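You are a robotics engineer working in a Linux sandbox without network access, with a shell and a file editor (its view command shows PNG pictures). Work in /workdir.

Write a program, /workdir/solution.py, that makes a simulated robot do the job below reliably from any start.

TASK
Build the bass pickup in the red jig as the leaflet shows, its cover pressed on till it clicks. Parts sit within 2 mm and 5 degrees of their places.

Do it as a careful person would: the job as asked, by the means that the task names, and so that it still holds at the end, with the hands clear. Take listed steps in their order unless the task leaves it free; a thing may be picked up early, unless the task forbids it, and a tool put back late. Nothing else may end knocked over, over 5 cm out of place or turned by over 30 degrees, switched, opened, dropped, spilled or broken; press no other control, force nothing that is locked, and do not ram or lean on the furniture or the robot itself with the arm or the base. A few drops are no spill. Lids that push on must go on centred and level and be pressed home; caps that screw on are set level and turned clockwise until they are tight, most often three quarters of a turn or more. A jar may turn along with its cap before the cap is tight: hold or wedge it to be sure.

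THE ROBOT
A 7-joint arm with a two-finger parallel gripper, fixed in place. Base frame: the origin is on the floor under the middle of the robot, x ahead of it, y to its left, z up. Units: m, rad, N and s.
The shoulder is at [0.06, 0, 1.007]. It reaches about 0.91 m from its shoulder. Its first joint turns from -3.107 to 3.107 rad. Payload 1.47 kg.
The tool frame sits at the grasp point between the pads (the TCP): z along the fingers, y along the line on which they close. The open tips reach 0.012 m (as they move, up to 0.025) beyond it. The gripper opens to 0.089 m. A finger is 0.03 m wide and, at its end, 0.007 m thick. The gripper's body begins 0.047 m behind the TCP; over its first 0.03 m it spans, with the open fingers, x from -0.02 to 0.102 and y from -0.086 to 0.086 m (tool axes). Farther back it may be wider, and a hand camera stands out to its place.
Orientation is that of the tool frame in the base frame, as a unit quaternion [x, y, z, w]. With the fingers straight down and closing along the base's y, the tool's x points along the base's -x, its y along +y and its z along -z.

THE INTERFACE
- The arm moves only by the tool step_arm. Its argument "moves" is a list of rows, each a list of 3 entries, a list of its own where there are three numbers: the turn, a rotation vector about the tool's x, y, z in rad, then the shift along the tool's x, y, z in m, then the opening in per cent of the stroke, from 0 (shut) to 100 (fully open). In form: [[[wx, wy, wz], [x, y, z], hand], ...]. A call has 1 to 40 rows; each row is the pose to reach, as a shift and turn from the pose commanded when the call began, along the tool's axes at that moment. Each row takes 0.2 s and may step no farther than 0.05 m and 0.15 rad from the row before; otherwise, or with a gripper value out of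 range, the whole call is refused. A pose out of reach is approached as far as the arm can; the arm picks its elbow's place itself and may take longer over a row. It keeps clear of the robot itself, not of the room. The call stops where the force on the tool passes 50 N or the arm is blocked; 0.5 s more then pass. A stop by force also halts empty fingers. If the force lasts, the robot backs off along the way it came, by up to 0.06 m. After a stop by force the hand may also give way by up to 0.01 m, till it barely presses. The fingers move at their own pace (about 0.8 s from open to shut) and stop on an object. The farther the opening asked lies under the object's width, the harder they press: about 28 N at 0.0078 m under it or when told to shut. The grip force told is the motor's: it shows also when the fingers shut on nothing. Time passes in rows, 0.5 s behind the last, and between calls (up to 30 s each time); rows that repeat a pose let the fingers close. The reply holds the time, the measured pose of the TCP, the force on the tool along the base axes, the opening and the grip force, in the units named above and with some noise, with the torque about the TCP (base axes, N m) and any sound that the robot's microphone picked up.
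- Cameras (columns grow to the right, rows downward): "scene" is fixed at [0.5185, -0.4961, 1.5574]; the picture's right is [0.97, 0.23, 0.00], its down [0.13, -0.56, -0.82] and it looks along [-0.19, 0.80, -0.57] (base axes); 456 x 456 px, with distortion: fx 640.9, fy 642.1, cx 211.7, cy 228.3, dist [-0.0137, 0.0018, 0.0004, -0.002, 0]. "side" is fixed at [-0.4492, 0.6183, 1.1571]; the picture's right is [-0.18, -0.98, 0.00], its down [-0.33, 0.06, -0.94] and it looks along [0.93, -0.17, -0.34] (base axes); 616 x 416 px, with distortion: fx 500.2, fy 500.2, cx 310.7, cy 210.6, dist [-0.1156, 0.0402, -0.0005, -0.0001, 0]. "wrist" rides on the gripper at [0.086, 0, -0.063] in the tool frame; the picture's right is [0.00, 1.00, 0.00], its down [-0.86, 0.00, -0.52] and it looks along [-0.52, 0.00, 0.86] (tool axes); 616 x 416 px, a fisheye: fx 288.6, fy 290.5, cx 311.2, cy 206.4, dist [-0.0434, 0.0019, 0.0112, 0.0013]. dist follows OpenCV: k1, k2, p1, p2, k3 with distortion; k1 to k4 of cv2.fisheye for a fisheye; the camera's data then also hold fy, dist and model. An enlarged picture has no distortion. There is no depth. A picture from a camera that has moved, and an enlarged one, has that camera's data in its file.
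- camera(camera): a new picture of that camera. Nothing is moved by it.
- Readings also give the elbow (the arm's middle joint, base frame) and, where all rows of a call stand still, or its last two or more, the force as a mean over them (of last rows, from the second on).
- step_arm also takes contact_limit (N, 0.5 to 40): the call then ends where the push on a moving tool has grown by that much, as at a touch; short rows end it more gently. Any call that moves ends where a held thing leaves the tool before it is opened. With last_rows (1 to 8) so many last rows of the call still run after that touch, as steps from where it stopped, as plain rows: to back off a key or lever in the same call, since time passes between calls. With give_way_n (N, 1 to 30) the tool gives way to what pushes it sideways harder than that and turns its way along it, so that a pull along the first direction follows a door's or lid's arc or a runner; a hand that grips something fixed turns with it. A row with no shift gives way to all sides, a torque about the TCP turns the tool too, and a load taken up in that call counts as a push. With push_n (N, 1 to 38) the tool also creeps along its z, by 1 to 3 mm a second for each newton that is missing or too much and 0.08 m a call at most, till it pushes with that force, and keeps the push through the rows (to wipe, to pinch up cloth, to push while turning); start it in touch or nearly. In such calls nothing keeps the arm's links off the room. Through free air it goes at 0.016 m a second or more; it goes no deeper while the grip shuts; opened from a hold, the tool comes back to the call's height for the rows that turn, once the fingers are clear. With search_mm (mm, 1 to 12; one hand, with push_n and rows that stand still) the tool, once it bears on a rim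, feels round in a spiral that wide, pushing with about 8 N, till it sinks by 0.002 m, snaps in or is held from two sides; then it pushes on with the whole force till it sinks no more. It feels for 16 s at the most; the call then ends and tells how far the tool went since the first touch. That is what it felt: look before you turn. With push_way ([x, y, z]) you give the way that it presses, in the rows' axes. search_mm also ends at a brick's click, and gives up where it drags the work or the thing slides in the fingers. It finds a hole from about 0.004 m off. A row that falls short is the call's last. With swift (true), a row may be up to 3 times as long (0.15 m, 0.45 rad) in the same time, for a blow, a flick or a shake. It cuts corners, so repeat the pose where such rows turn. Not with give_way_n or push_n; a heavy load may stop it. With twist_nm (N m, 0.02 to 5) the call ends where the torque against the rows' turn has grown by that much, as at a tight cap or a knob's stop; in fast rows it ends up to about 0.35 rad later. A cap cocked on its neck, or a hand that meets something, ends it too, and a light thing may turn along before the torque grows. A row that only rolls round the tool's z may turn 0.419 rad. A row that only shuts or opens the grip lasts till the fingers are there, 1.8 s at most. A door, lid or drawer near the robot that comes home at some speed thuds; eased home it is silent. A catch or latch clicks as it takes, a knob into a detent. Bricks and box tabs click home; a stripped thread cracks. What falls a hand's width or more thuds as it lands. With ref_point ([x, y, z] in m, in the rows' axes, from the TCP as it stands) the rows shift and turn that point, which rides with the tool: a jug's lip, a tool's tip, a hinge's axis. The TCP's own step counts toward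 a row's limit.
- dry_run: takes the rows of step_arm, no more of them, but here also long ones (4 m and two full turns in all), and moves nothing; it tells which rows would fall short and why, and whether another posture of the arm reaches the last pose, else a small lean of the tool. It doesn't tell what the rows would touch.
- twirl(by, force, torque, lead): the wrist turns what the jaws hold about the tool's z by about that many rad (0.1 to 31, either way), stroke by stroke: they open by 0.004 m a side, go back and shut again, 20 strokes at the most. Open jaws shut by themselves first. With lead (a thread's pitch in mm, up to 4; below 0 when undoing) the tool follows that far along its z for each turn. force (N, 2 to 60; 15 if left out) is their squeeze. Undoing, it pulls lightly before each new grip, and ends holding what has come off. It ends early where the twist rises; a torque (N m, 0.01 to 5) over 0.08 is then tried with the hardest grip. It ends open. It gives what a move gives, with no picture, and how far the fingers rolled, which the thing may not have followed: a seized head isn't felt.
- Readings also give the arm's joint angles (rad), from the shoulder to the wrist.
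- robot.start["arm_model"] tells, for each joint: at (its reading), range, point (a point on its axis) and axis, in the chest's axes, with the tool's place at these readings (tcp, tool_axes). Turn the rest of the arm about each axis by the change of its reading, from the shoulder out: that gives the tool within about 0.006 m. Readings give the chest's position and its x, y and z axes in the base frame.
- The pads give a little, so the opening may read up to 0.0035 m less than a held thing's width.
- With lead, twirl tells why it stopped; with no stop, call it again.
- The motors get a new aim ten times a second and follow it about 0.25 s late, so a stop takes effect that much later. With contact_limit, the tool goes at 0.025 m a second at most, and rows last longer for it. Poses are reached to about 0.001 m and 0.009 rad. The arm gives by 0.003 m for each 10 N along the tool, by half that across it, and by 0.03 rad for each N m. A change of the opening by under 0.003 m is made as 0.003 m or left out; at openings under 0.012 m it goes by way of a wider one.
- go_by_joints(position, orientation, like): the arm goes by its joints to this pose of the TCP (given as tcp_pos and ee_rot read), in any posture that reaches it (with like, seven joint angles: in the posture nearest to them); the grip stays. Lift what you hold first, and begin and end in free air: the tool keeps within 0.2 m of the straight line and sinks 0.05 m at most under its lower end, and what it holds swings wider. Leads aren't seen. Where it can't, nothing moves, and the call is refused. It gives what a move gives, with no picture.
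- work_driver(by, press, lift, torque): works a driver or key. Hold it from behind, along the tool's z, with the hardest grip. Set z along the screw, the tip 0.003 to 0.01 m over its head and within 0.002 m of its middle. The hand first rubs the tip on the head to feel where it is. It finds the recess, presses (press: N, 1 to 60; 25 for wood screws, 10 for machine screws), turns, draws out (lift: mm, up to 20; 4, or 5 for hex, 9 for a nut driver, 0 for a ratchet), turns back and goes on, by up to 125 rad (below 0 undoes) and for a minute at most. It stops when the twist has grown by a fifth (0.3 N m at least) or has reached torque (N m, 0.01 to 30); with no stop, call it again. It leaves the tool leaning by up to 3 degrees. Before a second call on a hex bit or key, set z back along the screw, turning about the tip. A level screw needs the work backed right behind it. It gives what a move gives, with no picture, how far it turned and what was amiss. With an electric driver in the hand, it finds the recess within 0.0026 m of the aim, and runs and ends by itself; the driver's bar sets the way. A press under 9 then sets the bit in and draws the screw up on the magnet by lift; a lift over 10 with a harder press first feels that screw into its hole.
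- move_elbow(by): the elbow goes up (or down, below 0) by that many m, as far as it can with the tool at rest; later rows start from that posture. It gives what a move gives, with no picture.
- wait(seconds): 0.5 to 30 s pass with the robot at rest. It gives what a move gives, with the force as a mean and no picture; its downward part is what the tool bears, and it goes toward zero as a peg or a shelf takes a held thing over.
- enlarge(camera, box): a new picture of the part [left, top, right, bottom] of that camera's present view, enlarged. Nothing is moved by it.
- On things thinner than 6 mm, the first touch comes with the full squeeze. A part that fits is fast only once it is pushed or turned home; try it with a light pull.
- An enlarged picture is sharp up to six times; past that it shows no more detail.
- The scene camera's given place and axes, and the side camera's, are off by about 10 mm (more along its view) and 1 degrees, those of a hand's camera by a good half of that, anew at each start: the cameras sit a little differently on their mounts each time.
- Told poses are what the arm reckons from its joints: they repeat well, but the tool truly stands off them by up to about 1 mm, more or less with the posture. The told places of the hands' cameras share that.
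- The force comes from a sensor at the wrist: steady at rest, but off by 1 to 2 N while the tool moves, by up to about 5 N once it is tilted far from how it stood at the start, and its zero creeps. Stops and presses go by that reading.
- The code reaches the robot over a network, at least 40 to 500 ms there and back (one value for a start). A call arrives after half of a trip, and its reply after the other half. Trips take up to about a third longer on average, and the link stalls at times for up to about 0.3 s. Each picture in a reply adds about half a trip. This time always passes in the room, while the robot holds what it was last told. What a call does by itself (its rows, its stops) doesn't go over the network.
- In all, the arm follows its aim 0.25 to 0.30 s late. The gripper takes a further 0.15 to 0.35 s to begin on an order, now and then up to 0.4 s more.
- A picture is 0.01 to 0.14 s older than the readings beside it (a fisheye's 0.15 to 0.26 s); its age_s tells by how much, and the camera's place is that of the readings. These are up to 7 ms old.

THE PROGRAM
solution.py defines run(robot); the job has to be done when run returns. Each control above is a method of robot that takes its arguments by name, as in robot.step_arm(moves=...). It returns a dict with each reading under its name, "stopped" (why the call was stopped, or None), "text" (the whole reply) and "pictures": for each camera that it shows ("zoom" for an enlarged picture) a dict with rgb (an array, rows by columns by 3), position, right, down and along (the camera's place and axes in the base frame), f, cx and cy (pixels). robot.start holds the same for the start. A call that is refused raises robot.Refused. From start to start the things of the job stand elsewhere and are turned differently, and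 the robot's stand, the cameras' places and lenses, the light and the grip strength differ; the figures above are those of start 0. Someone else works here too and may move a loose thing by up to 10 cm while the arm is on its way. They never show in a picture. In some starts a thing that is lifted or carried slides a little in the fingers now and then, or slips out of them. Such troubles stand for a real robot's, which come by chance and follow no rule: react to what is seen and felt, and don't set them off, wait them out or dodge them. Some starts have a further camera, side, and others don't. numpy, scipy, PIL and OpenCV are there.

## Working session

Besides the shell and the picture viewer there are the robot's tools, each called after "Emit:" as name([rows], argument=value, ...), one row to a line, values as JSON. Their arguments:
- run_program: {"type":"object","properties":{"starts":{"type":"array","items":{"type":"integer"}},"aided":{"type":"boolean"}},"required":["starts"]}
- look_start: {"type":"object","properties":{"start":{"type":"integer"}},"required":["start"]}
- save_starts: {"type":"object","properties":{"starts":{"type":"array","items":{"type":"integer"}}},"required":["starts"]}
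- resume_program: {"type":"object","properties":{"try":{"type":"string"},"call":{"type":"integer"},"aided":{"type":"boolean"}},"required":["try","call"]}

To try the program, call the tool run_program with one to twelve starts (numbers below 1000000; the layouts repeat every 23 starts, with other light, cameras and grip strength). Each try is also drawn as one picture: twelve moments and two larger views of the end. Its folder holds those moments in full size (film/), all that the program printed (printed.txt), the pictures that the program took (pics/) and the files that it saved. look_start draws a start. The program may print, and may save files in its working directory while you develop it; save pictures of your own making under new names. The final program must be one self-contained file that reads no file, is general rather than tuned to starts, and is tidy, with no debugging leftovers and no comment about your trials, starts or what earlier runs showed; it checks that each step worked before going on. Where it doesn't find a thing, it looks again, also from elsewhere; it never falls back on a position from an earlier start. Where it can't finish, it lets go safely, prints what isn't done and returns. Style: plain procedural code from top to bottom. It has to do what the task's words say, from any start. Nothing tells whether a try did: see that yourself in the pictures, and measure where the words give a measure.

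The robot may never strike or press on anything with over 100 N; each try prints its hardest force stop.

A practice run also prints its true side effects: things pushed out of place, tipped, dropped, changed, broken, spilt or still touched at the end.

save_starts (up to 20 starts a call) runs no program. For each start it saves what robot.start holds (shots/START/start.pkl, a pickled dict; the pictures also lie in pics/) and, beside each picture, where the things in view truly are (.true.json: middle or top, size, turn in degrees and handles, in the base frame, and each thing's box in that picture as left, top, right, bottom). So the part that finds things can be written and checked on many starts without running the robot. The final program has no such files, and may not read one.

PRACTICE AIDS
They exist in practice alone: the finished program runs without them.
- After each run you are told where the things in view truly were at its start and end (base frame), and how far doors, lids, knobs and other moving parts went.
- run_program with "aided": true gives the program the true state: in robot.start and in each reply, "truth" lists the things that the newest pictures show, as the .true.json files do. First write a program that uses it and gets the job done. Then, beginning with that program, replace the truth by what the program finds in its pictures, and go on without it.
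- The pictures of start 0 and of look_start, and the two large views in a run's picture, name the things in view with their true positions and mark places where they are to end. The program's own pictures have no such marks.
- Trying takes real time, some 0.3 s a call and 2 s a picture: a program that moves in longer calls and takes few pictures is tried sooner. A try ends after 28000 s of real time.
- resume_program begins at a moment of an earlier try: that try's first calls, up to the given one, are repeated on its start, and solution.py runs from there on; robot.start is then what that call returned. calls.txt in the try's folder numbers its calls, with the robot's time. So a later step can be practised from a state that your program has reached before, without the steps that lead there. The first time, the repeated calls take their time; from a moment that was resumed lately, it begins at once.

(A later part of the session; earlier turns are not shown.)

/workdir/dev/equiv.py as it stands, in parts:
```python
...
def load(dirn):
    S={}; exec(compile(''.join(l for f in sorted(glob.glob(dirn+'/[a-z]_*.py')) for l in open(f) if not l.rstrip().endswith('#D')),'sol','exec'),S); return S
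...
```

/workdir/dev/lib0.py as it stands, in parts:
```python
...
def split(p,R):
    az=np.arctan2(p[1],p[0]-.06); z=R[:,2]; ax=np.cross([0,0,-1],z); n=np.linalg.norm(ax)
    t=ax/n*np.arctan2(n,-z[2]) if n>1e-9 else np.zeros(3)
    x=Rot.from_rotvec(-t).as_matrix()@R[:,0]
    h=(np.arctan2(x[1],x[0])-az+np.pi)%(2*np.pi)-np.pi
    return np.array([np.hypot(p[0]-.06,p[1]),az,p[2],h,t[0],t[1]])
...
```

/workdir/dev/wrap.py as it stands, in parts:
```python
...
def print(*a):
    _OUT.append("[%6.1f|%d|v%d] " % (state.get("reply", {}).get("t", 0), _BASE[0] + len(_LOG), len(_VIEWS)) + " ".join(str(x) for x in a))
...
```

Emit:
run_program(starts=[161,163,166,169,172,175,178,181])

```text
start 161: the program ran to its end; ended at 1176 s after 557 calls; force stops 0; side effects: none; picture: runs/027_start161/film.png
truly, at the start (base frame, m): brass baseplate middle [0.159, 0.668, 0.763], turned -45.0 degrees; bar magnet middle [0.19, 0.753, 0.754], turned 44.0 degrees; wooden spacer middle [0.324, 0.443, 0.743], turned -52.0 degrees; wound coil middle [0.511, 0.284, 0.746], turned -17.0 degrees; wooden spacer middle [0.359, 0.717, 0.751], turned -96.0 degrees; wound coil middle [0.528, 0.449, 0.754], turned -136.0 degrees; steel pole piece middle [0.356, 0.481, 0.759], turned -17.0 degrees; steel pole piece middle [0.425, 0.525, 0.759], turned -106.0 degrees; steel pole piece middle [0.453, 0.461, 0.759], turned 20.0 degrees; steel pole piece middle [0.559, 0.37, 0.751], turned 176.0 degrees; steel pole piece middle [0.472, 0.508, 0.759], turned 160.0 degrees; steel pole piece middle [0.55, 0.566, 0.751], turned -148.0 degrees; steel pole piece middle [0.441, 0.324, 0.751], turned -13.0 degrees; steel pole piece middle [0.367, 0.334, 0.751], turned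 -84.0 degrees; white pickup cover middle [0.277, 0.786, 0.759], turned -45.0 degrees; red pickup jig middle [0.343, 0.598, 0.755], turned -45.0 degrees
truly, at the end (base frame, m): brass baseplate middle [0.343, 0.597, 0.768], turned -45.0 degrees; bar magnet middle [0.343, 0.597, 0.765], turned 135.0 degrees; wooden spacer middle [0.329, 0.584, 0.765], turned -45.0 degrees; wound coil middle [0.351, 0.606, 0.775], turned -45.0 degrees; wooden spacer middle [0.357, 0.611, 0.765], turned -45.0 degrees; wound coil middle [0.335, 0.589, 0.775], turned -45.0 degrees; steel pole piece middle [0.403, 0.543, 0.753], turned -51.0 degrees; steel pole piece middle [0.329, 0.596, 0.773], turned -105.0 degrees; steel pole piece middle [0.345, 0.612, 0.773], turned 1.0 degrees; steel pole piece middle [0.371, 0.586, 0.773], turned 156.0 degrees; steel pole piece middle [0.247, 0.481, 0.745], turned 167.0 degrees; steel pole piece middle [0.331, 0.626, 0.773], turned -92.0 degrees; steel pole piece middle [0.315, 0.609, 0.773], turned -62.0 degrees; steel pole piece middle [0.358, 0.599, 0.773], turned -126.0 degrees; white pickup cover middle [0.277, 0.786, 0.759], turned -45.0 degrees; red pickup jig middle [0.343, 0.598, 0.755], turned -45.0 degrees
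[1161.4|538|v165] travel stopped chest axes: [[1.0, 0.0, 0.0], [0.0, 1.0, 0.0], [0.0, 0.0, 1.0]]

start 163: the program ran to its end; ended at 1030 s after 493 calls; force stops 0; side effects: none; picture: runs/027_start163/film.png
truly, at the start (base frame, m): brass baseplate middle [0.396, 0.531, 0.756], turned -5.0 degrees; bar magnet middle [0.522, 0.46, 0.758], turned -90.0 degrees; wooden spacer middle [0.491, 0.46, 0.758], turned -90.0 degrees; wound coil middle [0.572, 0.079, 0.754], turned 10.0 degrees; wooden spacer middle [0.429, 0.442, 0.758], turned 70.0 degrees; wound coil middle [0.535, -0.024, 0.746], turned -44.0 degrees; steel pole piece middle [0.493, 0.138, 0.759], turned 156.0 degrees; steel pole piece middle [0.587, 0.184, 0.759], turned -13.0 degrees; steel pole piece middle [0.632, 0.005, 0.751], turned -159.0 degrees; steel pole piece middle [0.369, 0.026, 0.751], turned -81.0 degrees; steel pole piece middle [0.644, 0.232, 0.745], turned -90.0 degrees; steel pole piece middle [0.588, 0.126, 0.759], turned 38.0 degrees; steel pole piece middle [0.345, 0.084, 0.751], turned -70.0 degrees; steel pole piece middle [0.311, -0.009, 0.751], turned 42.0 degrees; white pickup cover middle [0.602, 0.46, 0.759], turned -90.0 degrees; red pickup jig middle [0.515, 0.28, 0.755], turned -90.0 degrees
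truly, at the end (base frame, m): brass baseplate middle [0.516, 0.281, 0.768], turned -90.0 degrees; bar magnet middle [0.517, 0.281, 0.765], turned -90.0 degrees; wooden spacer middle [0.536, 0.281, 0.765], turned -90.0 degrees; wound coil middle [0.505, 0.281, 0.775], turned -90.0 degrees; wooden spacer middle [0.497, 0.281, 0.765], turned 90.0 degrees; wound coil middle [0.528, 0.281, 0.775], turned -90.0 degrees; steel pole piece middle [0.528, 0.309, 0.773], turned 103.0 degrees; steel pole piece middle [0.505, 0.309, 0.773], turned -53.0 degrees; steel pole piece middle [0.505, 0.29, 0.773], turned -167.0 degrees; steel pole piece middle [0.528, 0.253, 0.773], turned -99.0 degrees; steel pole piece middle [0.505, 0.252, 0.773], turned -103.0 degrees; steel pole piece middle [0.528, 0.29, 0.773], turned 22.0 degrees; steel pole piece middle [0.528, 0.271, 0.773], turned -104.0 degrees; steel pole piece middle [0.505, 0.271, 0.773], turned 110.0 degrees; white pickup cover middle [0.516, 0.281, 0.773], turned -90.0 degrees; red pickup jig middle [0.516, 0.281, 0.755], turned -90.0 degrees
[1027.9|491|v146] The pickup is built and its cover is pressed home.

start 166: the program ran to its end; ended at 972 s after 466 calls; force stops 0; side effects: none; picture: runs/027_start166/film.png
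truly, at the start (base frame, m): brass baseplate middle [0.08, 0.562, 0.763], turned -85.0 degrees; bar magnet middle [0.15, 0.659, 0.758], turned -45.0 degrees; wooden spacer middle [0.128, 0.637, 0.758], turned -45.0 degrees; wound coil middle [0.307, 0.218, 0.746], turned -43.0 degrees; wooden spacer middle [0.33, 0.613, 0.751], turned 165.0 degrees; wound coil middle [0.453, 0.46, 0.754], turned -45.0 degrees; steel pole piece middle [0.261, 0.383, 0.759], turned -156.0 degrees; steel pole piece middle [0.286, 0.421, 0.759], turned -155.0 degrees; steel pole piece middle [0.501, 0.472, 0.751], turned 31.0 degrees; steel pole piece middle [0.42, 0.371, 0.759], turned -131.0 degrees; steel pole piece middle [0.467, 0.507, 0.751], turned -119.0 degrees; steel pole piece middle [0.402, 0.505, 0.759], turned 58.0 degrees; steel pole piece middle [0.335, 0.261, 0.751], turned 24.0 degrees; steel pole piece middle [0.45, 0.267, 0.751], turned -2.0 degrees; white pickup cover middle [0.206, 0.716, 0.759], turned -45.0 degrees; red pickup jig middle [0.272, 0.527, 0.755], turned -45.0 degrees
truly, at the end (base frame, m): brass baseplate middle [0.273, 0.528, 0.768], turned -45.0 degrees; bar magnet middle [0.273, 0.528, 0.765], turned -45.0 degrees; wooden spacer middle [0.287, 0.542, 0.765], turned -45.0 degrees; wound coil middle [0.281, 0.536, 0.775], turned -45.0 degrees; wooden spacer middle [0.259, 0.513, 0.765], turned 135.0 degrees; wound coil middle [0.265, 0.52, 0.775], turned -45.0 degrees; steel pole piece middle [0.301, 0.516, 0.773], turned 149.0 degrees; steel pole piece middle [0.258, 0.526, 0.773], turned 152.0 degrees; steel pole piece middle [0.261, 0.556, 0.773], turned 30.0 degrees; steel pole piece middle [0.274, 0.543, 0.773], turned -154.0 degrees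; steel pole piece middle [0.285, 0.5, 0.773], turned 49.0 degrees; steel pole piece middle [0.271, 0.513, 0.773], turned -2.0 degrees; steel pole piece middle [0.287, 0.529, 0.773], turned 0.0 degrees; steel pole piece middle [0.245, 0.54, 0.773], turned -21.0 degrees; white pickup cover middle [0.273, 0.528, 0.773], turned -45.0 degrees; red pickup jig middle [0.272, 0.527, 0.755], turned -45.0 degrees
[ 969.2|464|v139] The pickup is built and its cover is pressed home.

start 169: the program ran to its end; ended at 710 s after 336 calls; force stops 0; side effects: none; picture: runs/027_start169/film.png
truly, at the start (base frame, m): brass baseplate middle [0.097, 0.705, 0.756], turned -123.0 degrees; bar magnet middle [0.221, 0.73, 0.758], turned -45.0 degrees; wooden spacer middle [0.199, 0.708, 0.758], turned -45.0 degrees; wound coil middle [0.482, 0.489, 0.754], turned -45.0 degrees; wooden spacer middle [0.243, 0.752, 0.758], turned -45.0 degrees; wound coil middle [0.421, 0.279, 0.746], turned -125.0 degrees; steel pole piece middle [0.433, 0.491, 0.759], turned 92.0 degrees; steel pole piece middle [0.339, 0.491, 0.759], turned -46.0 degrees; steel pole piece middle [0.501, 0.407, 0.759], turned -179.0 degrees; steel pole piece middle [0.544, 0.325, 0.751], turned -83.0 degrees; steel pole piece middle [0.449, 0.562, 0.759], turned -137.0 degrees; steel pole piece middle [0.492, 0.591, 0.759], turned 46.0 degrees; steel pole piece middle [0.481, 0.273, 0.751], turned -59.0 degrees; steel pole piece middle [0.472, 0.352, 0.751], turned 177.0 degrees; white pickup cover middle [0.277, 0.786, 0.759], turned -45.0 degrees; short valve middle [0.796, 0.288, 0.786], turned -45.0 degrees
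truly, at the end (base frame, m): brass baseplate middle [0.343, 0.599, 0.768], turned 135.0 degrees; bar magnet middle [0.344, 0.599, 0.765], turned -45.0 degrees; wooden spacer middle [0.357, 0.613, 0.765], turned -45.0 degrees; wound coil middle [0.335, 0.591, 0.775], turned 135.0 degrees; wooden spacer middle [0.33, 0.586, 0.765], turned -45.0 degrees; wound coil middle [0.352, 0.607, 0.775], turned -45.0 degrees; steel pole piece middle [0.359, 0.601, 0.773], turned 60.0 degrees; steel pole piece middle [0.355, 0.571, 0.773], turned -95.0 degrees; steel pole piece middle [0.345, 0.614, 0.773], turned 177.0 degrees; steel pole piece middle [0.329, 0.598, 0.773], turned -88.0 degrees; steel pole piece middle [0.315, 0.611, 0.773], turned -175.0 degrees; steel pole piece middle [0.342, 0.584, 0.773], turned 79.0 degrees; steel pole piece middle [0.372, 0.587, 0.773], turned -72.0 degrees; steel pole piece middle [0.331, 0.628, 0.773], turned -179.0 degrees; white pickup cover middle [0.343, 0.599, 0.773], turned -45.0 degrees; red pickup jig middle [0.343, 0.599, 0.755], turned -45.0 degrees
[ 707.5|334|v95] The pickup is built and its cover is pressed home.

start 172: the program ran to its end; ended at 1902 s after 931 calls; force stops 0; side effects: none; picture: runs/027_start172/film.png
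truly, at the start (base frame, m): brass baseplate middle [0.088, 0.681, 0.759], turned 137.0 degrees; bar magnet middle [0.185, 0.694, 0.758], turned -45.0 degrees; wooden spacer middle [0.126, 0.773, 0.743], turned -158.0 degrees; wound coil middle [0.443, 0.254, 0.746], turned 71.0 degrees; wooden spacer middle [0.207, 0.716, 0.758], turned -45.0 degrees; wound coil middle [0.519, 0.393, 0.753], turned -67.0 degrees; steel pole piece middle [0.443, 0.556, 0.759], turned -135.0 degrees; steel pole piece middle [0.272, 0.424, 0.751], turned -60.0 degrees; steel pole piece middle [0.292, 0.297, 0.751], turned 62.0 degrees; steel pole piece middle [0.447, 0.345, 0.759], turned 87.0 degrees; steel pole piece middle [0.425, 0.627, 0.745], turned -45.0 degrees; steel pole piece middle [0.424, 0.585, 0.759], turned -2.0 degrees; steel pole piece middle [0.585, 0.442, 0.751], turned -21.0 degrees; steel pole piece middle [0.523, 0.528, 0.745], turned -46.0 degrees; white pickup cover middle [0.242, 0.751, 0.759], turned -45.0 degrees; short valve middle [0.761, 0.253, 0.786], turned -45.0 degrees
truly, at the end (base frame, m): brass baseplate middle [0.308, 0.562, 0.768], turned 135.0 degrees; bar magnet middle [0.308, 0.562, 0.765], turned -45.0 degrees; wooden spacer middle [0.293, 0.548, 0.765], turned -45.0 degrees; wound coil middle [0.316, 0.57, 0.775], turned 135.0 degrees; wooden spacer middle [0.322, 0.576, 0.765], turned -45.0 degrees; wound coil middle [0.299, 0.554, 0.775], turned -45.0 degrees; steel pole piece middle [0.336, 0.55, 0.773], turned -165.0 degrees; steel pole piece middle [0.322, 0.563, 0.773], turned -103.0 degrees; steel pole piece middle [0.295, 0.59, 0.773], turned 29.0 degrees; steel pole piece middle [0.309, 0.577, 0.773], turned 62.0 degrees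; steel pole piece middle [0.306, 0.547, 0.773], turned 151.0 degrees; steel pole piece middle [0.293, 0.561, 0.773], turned -30.0 degrees; steel pole piece middle [0.279, 0.574, 0.773], turned -20.0 degrees; steel pole piece middle [0.32, 0.534, 0.773], turned -149.0 degrees; white pickup cover middle [0.286, 0.649, 0.773], turned -41.0 degrees; red pickup jig middle [0.308, 0.562, 0.755], turned -45.0 degrees
[1889.7|929|v350] Stopped, as a cover could not be put in. Not done: cover, pressing the cover on.

start 175: the program ran to its end; ended at 652 s after 320 calls; force stops 0; side effects: none; picture: runs/027_start175/film.png
truly, at the start (base frame, m): brass baseplate middle [0.461, 0.498, 0.762], turned -35.0 degrees; bar magnet middle [0.572, 0.46, 0.758], turned -90.0 degrees; wooden spacer middle [0.541, 0.46, 0.758], turned -90.0 degrees; wound coil middle [0.587, 0.105, 0.754], turned -90.0 degrees; wooden spacer middle [0.603, 0.46, 0.758], turned -90.0 degrees; wound coil middle [0.645, 0.105, 0.754], turned -90.0 degrees; steel pole piece middle [0.481, 0.198, 0.759], turned 69.0 degrees; steel pole piece middle [0.562, 0.184, 0.759], turned -154.0 degrees; steel pole piece middle [0.466, -0.062, 0.751], turned -174.0 degrees; steel pole piece middle [0.555, 0.046, 0.759], turned 125.0 degrees; steel pole piece middle [0.662, 0.244, 0.759], turned -74.0 degrees; steel pole piece middle [0.441, 0.171, 0.751], turned -120.0 degrees; steel pole piece middle [0.568, -0.02, 0.751], turned -155.0 degrees; steel pole piece middle [0.669, 0.018, 0.751], turned 101.0 degrees; white pickup cover middle [0.656, 0.443, 0.759], turned 84.0 degrees; red pickup jig middle [0.565, 0.28, 0.755], turned -90.0 degrees
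truly, at the end (base frame, m): brass baseplate middle [0.566, 0.281, 0.768], turned -90.0 degrees; bar magnet middle [0.566, 0.281, 0.765], turned -90.0 degrees; wooden spacer middle [0.586, 0.281, 0.765], turned -90.0 degrees; wound coil middle [0.578, 0.281, 0.775], turned -90.0 degrees; wooden spacer middle [0.546, 0.281, 0.765], turned -90.0 degrees; wound coil middle [0.555, 0.281, 0.775], turned -90.0 degrees; steel pole piece middle [0.578, 0.31, 0.773], turned 14.0 degrees; steel pole piece middle [0.555, 0.272, 0.773], turned 166.0 degrees; steel pole piece middle [0.555, 0.291, 0.773], turned 163.0 degrees; steel pole piece middle [0.555, 0.31, 0.773], turned 102.0 degrees; steel pole piece middle [0.555, 0.252, 0.773], turned -105.0 degrees; steel pole piece middle [0.578, 0.291, 0.773], turned -31.0 degrees; steel pole piece middle [0.578, 0.253, 0.773], turned -159.0 degrees; steel pole piece middle [0.578, 0.272, 0.773], turned 78.0 degrees; white pickup cover middle [0.566, 0.281, 0.773], turned 90.0 degrees; red pickup jig middle [0.566, 0.281, 0.755], turned -90.0 degrees
[ 649.6|318|v89] The pickup is built and its cover is pressed home.

start 178: the program ran to its end; ended at 932 s after 402 calls; force stops 0; side effects: none; picture: runs/027_start178/film.png
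truly, at the start (base frame, m): brass baseplate middle [0.469, 0.503, 0.761], turned -83.0 degrees; bar magnet middle [0.572, 0.46, 0.758], turned -90.0 degrees; wooden spacer middle [0.541, 0.46, 0.758], turned -90.0 degrees; wound coil middle [0.614, 0.028, 0.754], turned -153.0 degrees; wooden spacer middle [0.603, 0.46, 0.758], turned -90.0 degrees; wound coil middle [0.388, -0.053, 0.746], turned -27.0 degrees; steel pole piece middle [0.533, 0.176, 0.759], turned -172.0 degrees; steel pole piece middle [0.485, 0.187, 0.759], turned -19.0 degrees; steel pole piece middle [0.544, 0.063, 0.759], turned 65.0 degrees; steel pole piece middle [0.405, 0.054, 0.751], turned 17.0 degrees; steel pole piece middle [0.484, 0.215, 0.759], turned 55.0 degrees; steel pole piece middle [0.62, 0.139, 0.759], turned 61.0 degrees; steel pole piece middle [0.41, 0.014, 0.751], turned -128.0 degrees; steel pole piece middle [0.679, 0.082, 0.759], turned 172.0 degrees; white pickup cover middle [0.652, 0.46, 0.759], turned -90.0 degrees
truly, at the end (base frame, m): brass baseplate middle [0.566, 0.28, 0.768], turned -89.0 degrees; bar magnet middle [0.566, 0.28, 0.765], turned -89.0 degrees; wooden spacer middle [0.585, 0.28, 0.765], turned -89.0 degrees; wound coil middle [0.577, 0.281, 0.775], turned -89.0 degrees; wooden spacer middle [0.546, 0.28, 0.765], turned -89.0 degrees; wound coil middle [0.554, 0.28, 0.775], turned 91.0 degrees; steel pole piece middle [0.554, 0.252, 0.773], turned 133.0 degrees; steel pole piece middle [0.554, 0.271, 0.773], turned -69.0 degrees; steel pole piece middle [0.577, 0.309, 0.773], turned 44.0 degrees; steel pole piece middle [0.578, 0.252, 0.773], turned 131.0 degrees; steel pole piece middle [0.554, 0.29, 0.773], turned 47.0 degrees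; steel pole piece middle [0.554, 0.309, 0.773], turned 32.0 degrees; steel pole piece middle [0.577, 0.29, 0.773], turned -170.0 degrees; steel pole piece middle [0.577, 0.271, 0.773], turned 129.0 degrees; white pickup cover middle [0.566, 0.28, 0.773], turned -89.0 degrees; red pickup jig middle [0.565, 0.28, 0.755], turned -89.0 degrees
[ 929.3|400|v121] The pickup is built and its cover is pressed home.

start 181: the program ran to its end; ended at 1069 s after 526 calls; force stops 0; side effects: none; picture: runs/027_start181/film.png
truly, at the start (base frame, m): brass baseplate middle [0.062, 0.573, 0.762], turned -133.0 degrees; bar magnet middle [0.15, 0.659, 0.758], turned -45.0 degrees; wooden spacer middle [0.042, 0.648, 0.751], turned -140.0 degrees; wound coil middle [0.412, 0.419, 0.754], turned -45.0 degrees; wooden spacer middle [0.13, 0.764, 0.743], turned -125.0 degrees; wound coil middle [0.478, 0.419, 0.754], turned -31.0 degrees; steel pole piece middle [0.262, 0.354, 0.745], turned 136.0 degrees; steel pole piece middle [0.398, 0.508, 0.759], turned 132.0 degrees; steel pole piece middle [0.479, 0.249, 0.751], turned -172.0 degrees; steel pole piece middle [0.293, 0.288, 0.751], turned -43.0 degrees; steel pole piece middle [0.336, 0.431, 0.759], turned 106.0 degrees; steel pole piece middle [0.37, 0.534, 0.759], turned 91.0 degrees; steel pole piece middle [0.417, 0.288, 0.751], turned -8.0 degrees; steel pole piece middle [0.492, 0.299, 0.751], turned 82.0 degrees; white pickup cover middle [0.206, 0.716, 0.759], turned -45.0 degrees; red pickup jig middle [0.272, 0.527, 0.755], turned -45.0 degrees
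truly, at the end (base frame, m): brass baseplate middle [0.273, 0.528, 0.768], turned 135.0 degrees; bar magnet middle [0.273, 0.528, 0.765], turned -45.0 degrees; wooden spacer middle [0.287, 0.542, 0.765], turned 135.0 degrees; wound coil middle [0.281, 0.536, 0.775], turned -45.0 degrees; wooden spacer middle [0.259, 0.514, 0.765], turned -45.0 degrees; wound coil middle [0.265, 0.52, 0.775], turned 135.0 degrees; steel pole piece middle [0.285, 0.499, 0.773], turned -129.0 degrees; steel pole piece middle [0.271, 0.513, 0.773], turned -164.0 degrees; steel pole piece middle [0.287, 0.529, 0.773], turned 172.0 degrees; steel pole piece middle [0.261, 0.556, 0.773], turned -68.0 degrees; steel pole piece middle [0.274, 0.543, 0.773], turned 78.0 degrees; steel pole piece middle [0.244, 0.54, 0.773], turned 60.0 degrees; steel pole piece middle [0.258, 0.526, 0.773], turned -77.0 degrees; steel pole piece middle [0.301, 0.516, 0.773], turned 57.0 degrees; white pickup cover middle [0.273, 0.528, 0.773], turned -45.0 degrees; red pickup jig middle [0.272, 0.528, 0.755], turned -45.0 degrees
[1066.9|524|v163] The pickup is built and its cover is pressed home.
```

```bash
cd /workdir; tail -42 runs/027_start161/dev.txt | grep -v "  pole \[" | cut -c1-170; echo; grep -n "INJECT drop cover" runs/027_start172/dev.txt; sed -n '/built 14/,$p' runs/027_start172/dev.txt | cut -c1-150 | head -40
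```

```text
[1121.9|511|v165]   closed: short 0.2 gap 9.2 of 9.4 force [0.1, 0.3, 3.5] 28.3
[1127.4|512|v165] travel stopped chest axes: [[1.0, 0.0, 0.0], [0.0, 1.0, 0.0], [0.0, 0.0, 1.0]]
[1128.3|513|v165] Looking again, as the arm did not get where it should.
[1128.3|513|v165] --- again 513 built 12
[1130.7|514|v165] travel stopped chest axes: [[1.0, 0.0, 0.0], [0.0, 1.0, 0.0], [0.0, 0.0, 1.0]]
[1131.8|515|v165] Looking again, as the arm did not get where it should.
[1131.8|515|v165] --- again 515 built 12
[1133.4|516|v165] travel stopped chest axes: [[1.0, 0.0, 0.0], [0.0, 1.0, 0.0], [0.0, 0.0, 1.0]]
[1134.3|517|v165] Looking again, as the arm did not get where it should.
[1134.3|517|v165] --- again 517 built 12
[1135.9|518|v165] travel stopped chest axes: [[1.0, 0.0, 0.0], [0.0, 1.0, 0.0], [0.0, 0.0, 1.0]]
[1136.9|519|v165] Looking again, as the arm did not get where it should.
[1136.9|519|v165] --- again 519 built 12
[1138.5|520|v165] travel stopped chest axes: [[1.0, 0.0, 0.0], [0.0, 1.0, 0.0], [0.0, 0.0, 1.0]]
[1139.5|521|v165] Looking again, as the arm did not get where it should.
[1139.5|521|v165] --- again 521 built 12
[1141.2|522|v165] travel stopped chest axes: [[1.0, 0.0, 0.0], [0.0, 1.0, 0.0], [0.0, 0.0, 1.0]]
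[1142.2|523|v165] Looking again, as the arm did not get where it should.
[1142.2|523|v165] --- again 523 built 12
[1143.7|524|v165] travel stopped chest axes: [[1.0, 0.0, 0.0], [0.0, 1.0, 0.0], [0.0, 0.0, 1.0]]
[1144.7|525|v165] Looking again, as the arm did not get where it should.
[1144.7|525|v165] --- again 525 built 12
[1146.2|526|v165] travel stopped chest axes: [[1.0, 0.0, 0.0], [0.0, 1.0, 0.0], [0.0, 0.0, 1.0]]
[1147.1|527|v165] Looking again, as the arm did not get where it should.
[1147.1|527|v165] --- again 527 built 12
[1148.7|528|v165] travel stopped chest axes: [[1.0, 0.0, 0.0], [0.0, 1.0, 0.0], [0.0, 0.0, 1.0]]
[1149.6|529|v165] Looking again, as the arm did not get where it should.
[1149.6|529|v165] --- again 529 built 12
[1151.2|530|v165] travel stopped chest axes: [[1.0, 0.0, 0.0], [0.0, 1.0, 0.0], [0.0, 0.0, 1.0]]
[1152.2|531|v165] Looking again, as the arm did not get where it should.
[1152.2|531|v165] --- again 531 built 12
[1153.7|532|v165] travel stopped chest axes: [[1.0, 0.0, 0.0], [0.0, 1.0, 0.0], [0.0, 0.0, 1.0]]
[1154.7|533|v165] Looking again, as the arm did not get where it should.
[1154.7|533|v165] --- again 533 built 12
[1156.2|534|v165] travel stopped chest axes: [[1.0, 0.0, 0.0], [0.0, 1.0, 0.0], [0.0, 0.0, 1.0]]
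[1157.2|535|v165] Looking again, as the arm did not get where it should.
[1157.2|535|v165] --- again 535 built 12
[1158.8|536|v165] travel stopped chest axes: [[1.0, 0.0, 0.0], [0.0, 1.0, 0.0], [0.0, 0.0, 1.0]]
[1159.8|537|v165] Looking again, as the arm did not get where it should.
[1159.8|537|v165] Stopped, as a pole could not be put in. Not done: pole, cover, pressing the cover on.
[1161.4|538|v165] travel stopped chest axes: [[1.0, 0.0, 0.0], [0.0, 1.0, 0.0], [0.0, 0.0, 1.0]]
[1175.9|543|v165] real 2488 cpu 188 views 165

322:[1115.8|537|v171] INJECT drop cover row 4 of 10
[1102.4|532|v170] === snapshot call 532 built 14
[1110.0|535|v171] pick cover [53.   0.  32.   0.  13.   5.5] cost 3.6 floor 9.6 support 0.93 match 1.00 moved [ 0.1  0.1 -0.4] [ 0.1  0.1 -0. ]
[1115.8|537|v171]   closed: short -0.2 gap 52.7 of 53.0 force [-0.1, -0.5, 0.6] 27.8
[1115.8|537|v171] INJECT drop cover row 4 of 10
[1121.0|539|v171] travel stopped chest axes: [[1.0, 0.0, 0.0], [0.0, 1.0, 0.0], [0.0, 0.0, 1.0]]
[1121.0|539|v171] Looking again, as the cover is not in the fingers.
[1121.0|539|v171] --- again 539 built 14
[1144.6|559|v179]   jig support 0.67 [-0.1 -0.1 -0.2] 0.2
[1144.6|559|v179]    cover [-76.8  46.2  13.6] up 0.76 merit 0.78
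[1166.9|565|v182] inspected cover [-76.8  45.8  14.2] up [0.   0.64 0.76] merit 0.73 off [-0.3 -0.2  0.6]
[1166.9|565|v182] Looking again, as no cover was found that can be taken.
[1166.9|565|v182] --- again 565 built 14
[1202.8|587|v192]   jig support 0.64 [ 0.6 -0.3 -0.8] -0.1
[1202.8|587|v192]    cover [-77.2  46.2  12.8] up 0.76 merit 0.74
[1224.4|593|v195] inspected cover [-77.3  46.2  13.7] up [-0.    0.65  0.76] merit 0.75 off [-0.1  0.1  0.9]
[1224.4|593|v195] Looking again, as no cover was found that can be taken.
[1224.4|593|v195] --- again 593 built 14
[1250.0|611|v203]   jig support 0.67 [-0.6  0.3 -0.2] 0.1
[1250.0|611|v203]    cover [-76.9  46.2  13.5] up 0.76 merit 0.77
[1269.0|617|v206] inspected cover [-76.8  45.9  13.7] up [0.   0.65 0.76] merit 0.77 off [-0.2 -0.2  0.2]
[1269.0|617|v206] Looking again, as no cover was found that can be taken.
[1269.0|617|v206] --- again 617 built 14
[1303.6|639|v216]   jig support 0.65 [ 0.6 -0.1 -0.6] -0.2
[1303.6|639|v216]    cover [-77.1  46.1  11.8] up 0.79 merit 0.66
[1319.4|645|v219] inspected cover [-77.3  45.8  13.4] up [-0.    0.65  0.76] merit 0.77 off [-0.3 -0.1  1.6]
[1319.4|645|v219] Looking again, as no cover was found that can be taken.
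[1319.4|645|v219] --- again 645 built 14
[1347.4|663|v227]   jig support 0.66 [-0.5  0.2 -0.1] 0.1
[1347.4|663|v227]    cover [-76.6  46.   13.8] up 0.76 merit 0.76
[1367.3|669|v230] inspected cover [-77.   45.8  13.8] up [0.   0.64 0.77] merit 0.77 off [-0.5  0.2 -0. ]
[1367.3|669|v230] Looking again, as no cover was found that can be taken.
[1367.3|669|v230] --- again 669 built 14
[1400.7|691|v240]   jig support 0.65 [ 0.4 -0.3 -0.3] -0.1
[1400.7|691|v240]    cover [-77.   46.   13.2] up 0.76 merit 0.77
[1422.4|697|v243] inspected cover [-77.1  46.   13.6] up [-0.    0.65  0.76] merit 0.80 off [-0.1  0.1  0.4]
[1422.4|697|v243] Looking again, as no cover was found that can be taken.
[1422.4|697|v243] --- again 697 built 14
[1448.7|715|v251]   jig support 0.64 [-0.7  0.1  0.1] 0.2
[1448.7|715|v251]    cover [-76.6  46.2  13.7] up 0.76 merit 0.78
[1471.9|721|v254] inspected cover [-76.7  45.9  14.1] up [0.   0.65 0.76] merit 0.75 off [-0.2 -0.2  0.4]
```

```bash
cd /workdir; grep -n "" runs/027_start161/dev.txt | sed -n '/|49[0-9]|/,/|513|/p' | cut -c1-190 | tail -14; python3 - <<'EOF'
import pickle,numpy as np
np.set_printoptions(precision=3,suppress=True,linewidth=200)
d=pickle.load(open('/workdir/runs/027_start161/log.pkl','rb'))
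for i in list(range(503,516))+[538,539,540,541,542]:
    n,kw,r=d['log'][i]
    if 'tcp_pos' not in r: print(i,n); continue
    print(i,n,len(kw.get('moves',[])),np.array(r['tcp_pos']),np.array(r['joint angles']),r['force'],r['stopped'],[l for l in r['text'].split('\n') if 'reach' in l or 'short' in l or 'limit' in l])
print(d['log'][511][2]['text'])
print(d['state']['arm']['range'])
EOF
```

```text
299:[1080.7|491|v160] pick pole [ 21.7 -13.    0.    0.    6.5   4. ] cost 21.8 floor 1.5 support 0.94 match 0.85 moved [0.  0.2 0.1] [ 0. -0. -0.]
300:[1086.1|493|v160]   closed: short -0.1 gap 21.9 of 21.7 force [0.4, 0.4, 0.2] 28.1
301:[1089.1|495|v161]   hold support 0.81 shift [0.1 0.3 0. ] [-0.  -0.1  0. ]
302:[1094.2|497|v161] set down pole [ -19.8 -149.5  -15.2] up [-1. -0. -0.] dz 0.1 [0.3, 0.2, -0.2]
303:[1105.0|504|v164] inspected pole [ -19.5 -149.4  -15.3] up [-1.  0. -0.] merit 0.89 off [ 0.2 -0.2 -0.1]
304:[1105.0|504|v164] --- again 504 built 12
305:[1116.1|509|v165] pick pole None cost 10.0 floor 0.0 support 0.82 match 1.00 moved [0.3 0.4 0. ] [-0.   0.   0.2]
306:[1121.9|511|v165]   closed: short 0.2 gap 9.2 of 9.4 force [0.1, 0.3, 3.5] 28.3
307:[1127.4|512|v165] travel stopped chest axes: [[1.0, 0.0, 0.0], [0.0, 1.0, 0.0], [0.0, 0.0, 1.0]]
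308:[1128.3|513|v165] Looking again, as the arm did not get where it should.
503 enlarge
504 step_arm 2 [0.247 0.525 0.882] [ 0.475  0.539  0.89   1.792 -0.48   1.037 -2.328] [0.2, 0.4, -0.6] None []
505 go_by_joints 0 [0.302 0.568 0.909] [ 1.126  0.557  0.056  1.443 -0.03   1.148 -2.484] [0.1, 0.3, -0.5] None []
506 step_arm 21 [0.218 0.498 0.825] [ 2.447  0.778 -0.833  2.492  0.745 -0.513  0.171] [0.2, 0.1, 0.2] None []
507 step_arm 5 [0.209 0.492 0.8  ] [ 2.375  0.892 -0.677  2.459  0.869 -0.682  0.433] [0.4, 0.2, 0.1] None []
508 enlarge
509 step_arm 12 [0.21  0.492 0.765] [ 2.313  0.997 -0.607  2.41   0.857 -0.728  0.503] [0.1, 0.0, 3.0] None []
510 step_arm 3 [0.21  0.492 0.765] [ 2.313  0.998 -0.606  2.409  0.859 -0.731  0.504] [0.1, 0.3, 3.5] None []
511 step_arm 22 [0.209 0.513 0.828] [ 1.03   1.276  1.152  1.117  1.702 -1.649 -3.053] [-0.1, 0.2, -0.7] None ['out of reach, approached as far as the arm can: row 16 (row 16: joint 6, 7 at its end (1 is at the shoulder); short by 0.002 m and 0.07 rad)']
512 step_arm 2 [0.208 0.512 0.841] [ 1.03   1.258  1.161  1.114  1.714 -1.665 -3.061] [0.0, 0.2, -0.6] None ['out of reach, approached as far as the arm can: row 1 (row 1: joint 6, 7 at its end (1 is at the shoulder); short by 0.021 m and 0.0 rad)']
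513 step_arm 10 [0.215 0.511 0.848] [ 0.995  1.236  1.175  1.145  1.724 -1.653 -3.054] [-0.2, 0.3, -0.7] None ['out of reach, approached as far as the arm can: row 3 (row 3: joint 6, 7 at its end (1 is at the shoulder); short by 0.03 m and 0.052 rad)']
514 step_arm 2 [0.214 0.51  0.859] [ 0.99   1.218  1.183  1.148  1.735 -1.665 -3.06 ] [0.0, 0.4, -0.6] None ['out of reach, approached as far as the arm can: row 1 (row 1: joint 6, 7 at its end (1 is at the shoulder); short by 0.012 m and 0.0 rad)']
515 step_arm 10 [0.218 0.508 0.862] [ 0.97   1.208  1.192  1.161  1.744 -1.658 -3.058] [-0.1, 0.4, -0.7] None ['out of reach, approached as far as the arm can: row 3 (row 3: joint 6, 7 at its end (1 is at the shoulder); short by 0.031 m and 0.07 rad)']
538 step_arm 1 [0.237 0.5   0.906] [ 0.85   1.122  1.276  1.22   1.798 -1.651 -3.058] [-0.1, 0.3, -0.4] None []
539 step_arm 40 [0.237 0.498 0.776] [ 0.862  1.234  1.094  1.358  1.745 -1.417 -2.911] [-0.3, 0.2, 0.1] stopped in row 35: the force on the tool changed by as much as was asked; the commanded pose now lies on the row's line, as far along as the tool got []
540 step_arm 9 [0.224 0.5   0.812] [ 0.881  1.187  1.127  1.339  1.789 -1.478 -2.93 ] [-0.2, 0.5, -0.3] None []
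541 step_arm 2 [0.224 0.5   0.863] [ 0.88   1.124  1.169  1.292  1.838 -1.546 -2.99 ] [0.0, 0.2, -0.4] None []
542 step_arm 4 [0.223 0.5   0.925] [ 0.892  1.051  1.213  1.206  1.881 -1.637 -3.065] [0.1, 0.5, -0.3] None ['out of reach, approached as far as the arm can: row 2 (row 2: joint 6, 7 at its end (1 is at the shoulder); short by 0.018 m and 0.0 rad)']
t: 1127.4
tcp_pos: [0.2095, 0.5132, 0.8282]
ee_rot: [0.541, 0.812, 0.069, 0.209]
force: [-0.1, 0.2, -0.7]
moment: [0.0, -0.04, 0.02]
finger_gap: 0.0092
finger_force: 28.0
joint angles: [1.03, 1.276, 1.152, 1.117, 1.702, -1.649, -3.053]
elbow: [0.166, 0.2701, 1.072]
out of reach, approached as far as the arm can: row 16 (row 16: joint 6, 7 at its end (1 is at the shoulder); short by 0.002 m and 0.07 rad)
joints allow a turn about the tool's z of: [6.283, 0.0]
chest position: [-0.0, 0.0002, 1.0072]
chest axes: [[1.0, 0.0, 0.0], [0.0, 1.0, 0.0], [0.0, 0.0, 1.0]]
[[-3.054  3.054]
 [-2.025  2.059]
 [-3.054  3.054]
 [-0.052  3.159]
 [-3.054  3.054]
 [-1.658  3.107]
 [-3.054  3.054]]
```

```bash
cd /workdir && ls && wc -l src/* && cat src/a_head.py src/b_arm.py
```

```text
__pycache__
dev
pics
runs
shots
solution.py
src
start0
tools_a.py
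  157 src/a_head.py
   97 src/b_arm.py
   63 src/c_cam.py
  156 src/d_fit.py
  168 src/e_jig.py
  301 src/f_find.py
  243 src/g_plan.py
  520 src/h_do.py
   12 src/z_main.py
 1717 total
"""Builds the bass pickup in the red jig: baseplate, magnet, spacers, coils, pole pieces, cover."""
import cv2
import numpy as np
from scipy.ndimage import gaussian_filter1d
from scipy.optimize import least_squares, linprog
from scipy.spatial.transform import Rotation

MM = 0.001
DEG = np.pi / 180
UP = np.array([0.0, 0.0, 1.0])
CORNERS = [(a, b) for a in (-1, 1) for b in (-1, 1)]

# The robot.
SHOULDER = np.array([0.06, 0.0, 1.007])
STROKE = 0.0889
CAMERA_PLACE = np.array([0.086, 0.0, -0.063])
CAMERA_AXES = np.array([[0.0, -0.8561, -0.5168], [1.0, 0.0, 0.0], [0.0, -0.5168, 0.8561]])
FINGERS_DOWN = np.diag([1.0, -1.0, -1.0])
# A finger's parts (mm): inner and outer face from the pad, top and bottom from the tip, half width.
FINGER_PARTS = ((0, 7, 40, 0, 15), (7, 14, 34, 16, 15), (2, 23, 50, 32, 17), (2, 36, 85, 48, 19))
# The gripper's body, the wrist and the camera (mm, tool axes): middle and half sizes.
HAND_PARTS = (((0, 0, -63), (22, 55, 17)), ((-4, 0, -200), (49, 60, 122)), ((62, 0, -80), (43, 32, 34)))

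# The height at which the jig is first looked for; its true height is then seen and felt.
BENCH_HEIGHT = 0.76

# A shape is a list of upright prisms: x, y, half length, half width, corner radius, bottom, top (mm).
BRACKETS = [prism for a, b in CORNERS for prism in (
    (a * 57.05, b * 23.45, 2.6, 9.25, 0, 0, 3), (a * 46.3, b * 30.15, 8.2, 2.55, 0, 0, 3))]
PINS = [(a * 43.5, b * 11.5, 1.7, 1.7, 1.7, 2, 17) for a, b in CORNERS]
WALLS = [(a * 37.55, 0, 1.25, 23.8, 0, 2, 5) for a in (-1, 1)] + [prism for a, b in CORNERS for prism in (
    (a * 35.05, b * 11.45, 1.25, 4.75, 0, 2, 5), (a * 32.15, b * 23.25, 4.15, 0.55, 0, 2, 5))]
SHAPES = {
    "jig": [(0, 0, 74.9, 45.9, 5, -10, -1.3)] + BRACKETS,
    "baseplate": [(0, 0, 53.8, 26.8, 3, 0, 2)] + PINS + WALLS,
    "magnet": [(0, 0, 35.95, 6.15, 0, 0.25, 5.75)],
    "spacer": [(0, 0, 35.95, 2.8, 0, 0.2, 5.75)],
    "coil": [(0, 0, 49.2, 11, 11, 0, 12.5)],
    "pole": [(0, 0, 4.7, 4.7, 4.7, 0.8, 20.9), (0, 0, 3.9, 3.9, 3.9, 0, 21.7)],
    "cover": [(0, 0, 52.9, 26.5, 3, 0.2, 21.4)],
    "board": [(0, 0, 255, 115, 5, -20, -12), (173, -72, 68, 36, 4, -12, -5),
              (-205, -31.5, 4, 76, 0, -12, -5), (-155, -31.5, 4, 76, 0, -12, -5)],
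    "table": [(0, 300, 900, 540, 0, -60, -20)],
}
POLE_ROW = (-28.5, -9.5, 9.5, 28.5)
HOLES = {
    "coil": [(x, 0, 4.85) for x in POLE_ROW] + [(x, 0, 1.85) for x in (-43.5, 43.5)],
    "cover": [(x, y, 5.1) for x in POLE_ROW for y in (-11.5, 11.5)],
}

# Colours as logarithms, relative to the board's wood: red to green and blue to green (mean, spread), brightness (range).
COLOURS = {
    "cover": ((-0.15, 0.06), (0.24, 0.07), (-0.05, 0.65)),
    "baseplate": ((0.01, 0.14), (-0.50, 0.22), (-1.1, 1.0)),
    "coil": ((-0.17, 0.08), (0.31, 0.09), (-1.9, -0.6)),
    "magnet": ((-0.17, 0.07), (0.33, 0.08), (-1.15, -0.55)),
    "spacer": ((0.35, 0.11), (0.06, 0.10), (-1.2, -0.3)),
    "pole": ((-0.14, 0.07), (0.23, 0.09), (-0.45, 1.2)),
    "winding": ((0.53, 0.13), (-0.52, 0.22), (-2.1, -0.5)),
}
LEANING_SLACK = 1.7
LOOKING_ORDER = ("cover", "baseplate", "coil", "magnet", "spacer", "pole")
TOPPLED = {"magnet": (np.pi / 2, 0, 0), "pole": (0, np.pi / 2, 0)}
MOST_ROLL = {"baseplate": 40, "magnet": 80, "spacer": 40, "coil": 80, "pole": 0, "cover": 40}
LEAFLET_LEAN = 32 * DEG

# The leaflet's steps in their order: the parts and their seats (mm, in the jig).
SEATS = {
    "baseplate": [(0, 0, 0)],
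    "magnet": [(0, 0, 2)],
    "spacer": [(0, y, 2) for y in (19.5, -19.5)],
    "coil": [(0, y, 8) for y in (11.5, -11.5)],
    "pole": [(x, y, 2) for y in (11.5, -11.5) for x in POLE_ROW],
    "cover": [(0, 0, 2)],
}
# In mm: how deep the pads should and must take a part, how far over its seat its guides begin, and it may be let go.
BITES = {"baseplate": (3.2, 1.3), "magnet": (4.8, 2.5), "spacer": (4.3, 2.5),
         "coil": (7, 3), "pole": (8, 5), "cover": (13, 3)}
GUIDES = {"baseplate": 3, "magnet": 3, "spacer": 3, "coil": 12.5, "pole": 18.5, "cover": 22}
DROPS = {"baseplate": 1.6, "magnet": 1, "spacer": 1, "coil": 5.5, "pole": 10, "cover": 0}
STEEP = 62 * DEG
RELEASE = 4 * MM
FLUSH = 1.2 * MM
UNCLICKED = 3.5 * MM
SPACER_WIDTH = 5.8 * MM

state = {}


class Trouble(Exception):
    """A step that cannot be finished."""


class Mishap(Exception):
    """A move that went wrong, but can be tried again after a new look round."""


# ---------------------------------------------------------------- poses

def turn(vector):
    return cv2.Rodrigues(np.asarray(vector, float))[0]


def turn_vector(rotation):
    return Rotation.from_matrix(rotation).as_rotvec()


def pose_of(position=(0, 0, 0), rotation=np.eye(3)):
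    pose = np.eye(4)
    pose[:3, :3], pose[:3, 3] = rotation, position
    return pose


def inverse(pose):
    return pose_of(-pose[:3, :3].T @ pose[:3, 3], pose[:3, :3].T)


def apply(pose, points):
    return np.asarray(points) @ pose[:3, :3].T + pose[:3, 3]


def shifted(pose, shift):
    return pose_of(pose[:3, 3] + shift, pose[:3, :3])


def level_pose(position, yaw):
    return pose_of(position, turn(UP * yaw))


def yaw_of(pose):
    return np.arctan2(pose[1, 0], pose[0, 0])


def wrap(angle):
    return (angle + np.pi) % (2 * np.pi) - np.pi


def azimuth(point):
    return np.arctan2(point[1] - SHOULDER[1], point[0] - SHOULDER[0])


def unit(vector):
    return vector / np.maximum(np.linalg.norm(vector, axis=-1, keepdims=True), 1e-12)


def tool_angles(pose):
    """The tool's heading, counted from straight away from the robot, and its lean as a turn vector."""
    axis = np.cross(-UP, pose[:3, 2])
    lean = unit(axis) * np.arctan2(np.linalg.norm(axis), -pose[2, 2])
    forward = turn(-lean) @ pose[:3, 0]
    return wrap(np.arctan2(forward[1], forward[0]) - azimuth(pose[:3, 3])), lean


def tool_pose(position, heading, lean=np.zeros(3)):
    return pose_of(position, turn(lean) @ turn(UP * (heading + azimuth(position))) @ FINGERS_DOWN)


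# ---------------------------------------------------------------- the arm

def tip_reach(gap):
    """How far the fingertips stand beyond the TCP at this opening."""
    return np.sqrt(0.055 ** 2 - (0.0355 - (STROKE - gap) / 2) ** 2) - 0.030


def joint_angles(pose):
    """The elbow-up joint angles for a tool pose, or None where the arm has no comfortable reach."""
    model = state["arm"]
    heading = tool_angles(pose)[0]
    angles = np.array([azimuth(pose[:3, 3]), 0.4, 0.0, 1.8, 0.0, 0.9, -heading])
    if abs(heading) > 172 * DEG:
        return None
    for _ in range(25):
        chain, axes, points = pose_of(state["chest"]), [], []
        for axis, point, change in zip(model["axis"], model["point"], angles - model["at"]):
            axes.append(chain[:3, :3] @ axis)
            points.append(apply(chain, point))
            rotation = turn(axis * change)
            chain = chain @ pose_of(point - rotation @ point, rotation)
        tool = chain @ pose_of(model["tcp"], model["tool_axes"].T)
        error = np.r_[pose[:3, 3] - tool[:3, 3], turn_vector(pose[:3, :3] @ tool[:3, :3].T)]
        if np.abs(error).max() < 0.001:
            inside = np.all((angles > model["range"][:, 0] + 0.12) & (angles < model["range"][:, 1] - 0.08))
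            return angles if inside and angles[3] > 0.72 else None
        jacobian = np.vstack([np.cross(axes, tool[:3, 3] - points).T, np.transpose(axes)])
        jacobian[:, 2] = 0
        step = jacobian.T @ np.linalg.solve(jacobian @ jacobian.T + 1e-4 * np.eye(6), error)
        angles = angles + step / max(1.0, np.abs(step).max() / 0.4)
    return None


def take_readings(reply, trust=1.0):
    """Notes a reply. The commanded pose is not told, so its estimate is drawn toward the measured one."""
    tool = pose_of(reply["tcp_pos"], Rotation.from_quat(reply["ee_rot"]).as_matrix())
    aim = state.get("aim", tool)
    drift = turn_vector(tool[:3, :3] @ aim[:3, :3].T)
    state["aim"] = pose_of(aim[:3, 3] + trust * (tool[:3, 3] - aim[:3, 3]), turn(trust * drift) @ aim[:3, :3])
    state.update(tool=tool, gap=reply["finger_gap"], joints=np.array(reply["joint angles"]), reply=reply)


def follow(robot, path, **options):
    """Runs a list of tool poses, one a row. True if the arm got through all of them."""
    hand = float(np.clip(100 * state["opening"] / STROKE, 0, 100))
    while path:
        back = inverse(state["aim"])
        rows = [back @ pose for pose in path[:40]]
        turned = np.cumsum([0] + [np.linalg.norm(turn_vector(a[:3, :3].T @ b[:3, :3])) for a, b in zip(rows, rows[1:])])
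        count = int(np.sum(turned < 2.8))
        moves = [[turn_vector(row[:3, :3]).tolist(), row[:3, 3].tolist(), hand] for row in rows[:count]]
        reply = robot.step_arm(moves=moves, **options)
        state["aim"], path = path[count - 1], path[count:]
        complete = not reply["stopped"] and "out of reach" not in reply["text"]
        take_readings(reply, 0.4 if complete and "push_n" not in options else 1.0)
        if not complete:
            return False
    return True


def line(start, goal, stride=0.045):
    """Rows from one pose to another. The hand turns the way round that its last joint allows."""
    (heading0, lean0), (heading1, lean1) = tool_angles(start), tool_angles(goal)
    count = max(1, int(np.ceil(np.linalg.norm(goal[:3, 3] - start[:3, 3]) / stride)))
    while True:
        path = [tool_pose(start[:3, 3] + t * (goal[:3, 3] - start[:3, 3]), heading0 + t * (heading1 - heading0),
                          lean0 + t * (lean1 - lean0)) for t in np.linspace(0, 1, count + 1)]
        steps = [np.linalg.norm(turn_vector(a[:3, :3].T @ b[:3, :3])) for a, b in zip(path, path[1:])]
        if max(steps) < 0.14:
            return path[1:]
        count += 1


def move(robot, goal, stride=0.045, rest=0, **options):
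    return follow(robot, line(state["aim"], goal, stride) + [goal] * rest, **options)


def push_down(robot, force, rows=3, **options):
    """Pushes straight down with this force from where the tool stands."""
    follow(robot, [state["aim"]] * rows, push_n=force, push_way=(state["aim"][:3, :3].T @ -UP).tolist(), **options)


def go_by_joints(robot, goal):
    """Goes to a pose in free air and ends in the elbow-up posture."""
    angles = joint_angles(goal)
    if angles is None:
        return False
    try:
        reply = robot.go_by_joints(position=goal[:3, 3].tolist(), like=angles.tolist(),
                                   orientation=Rotation.from_matrix(goal[:3, :3]).as_quat().tolist())
    except robot.Refused:
        return False
    state["aim"] = goal
    take_readings(reply, 1.0 if reply["stopped"] else 0.4)
    return not reply["stopped"]
```

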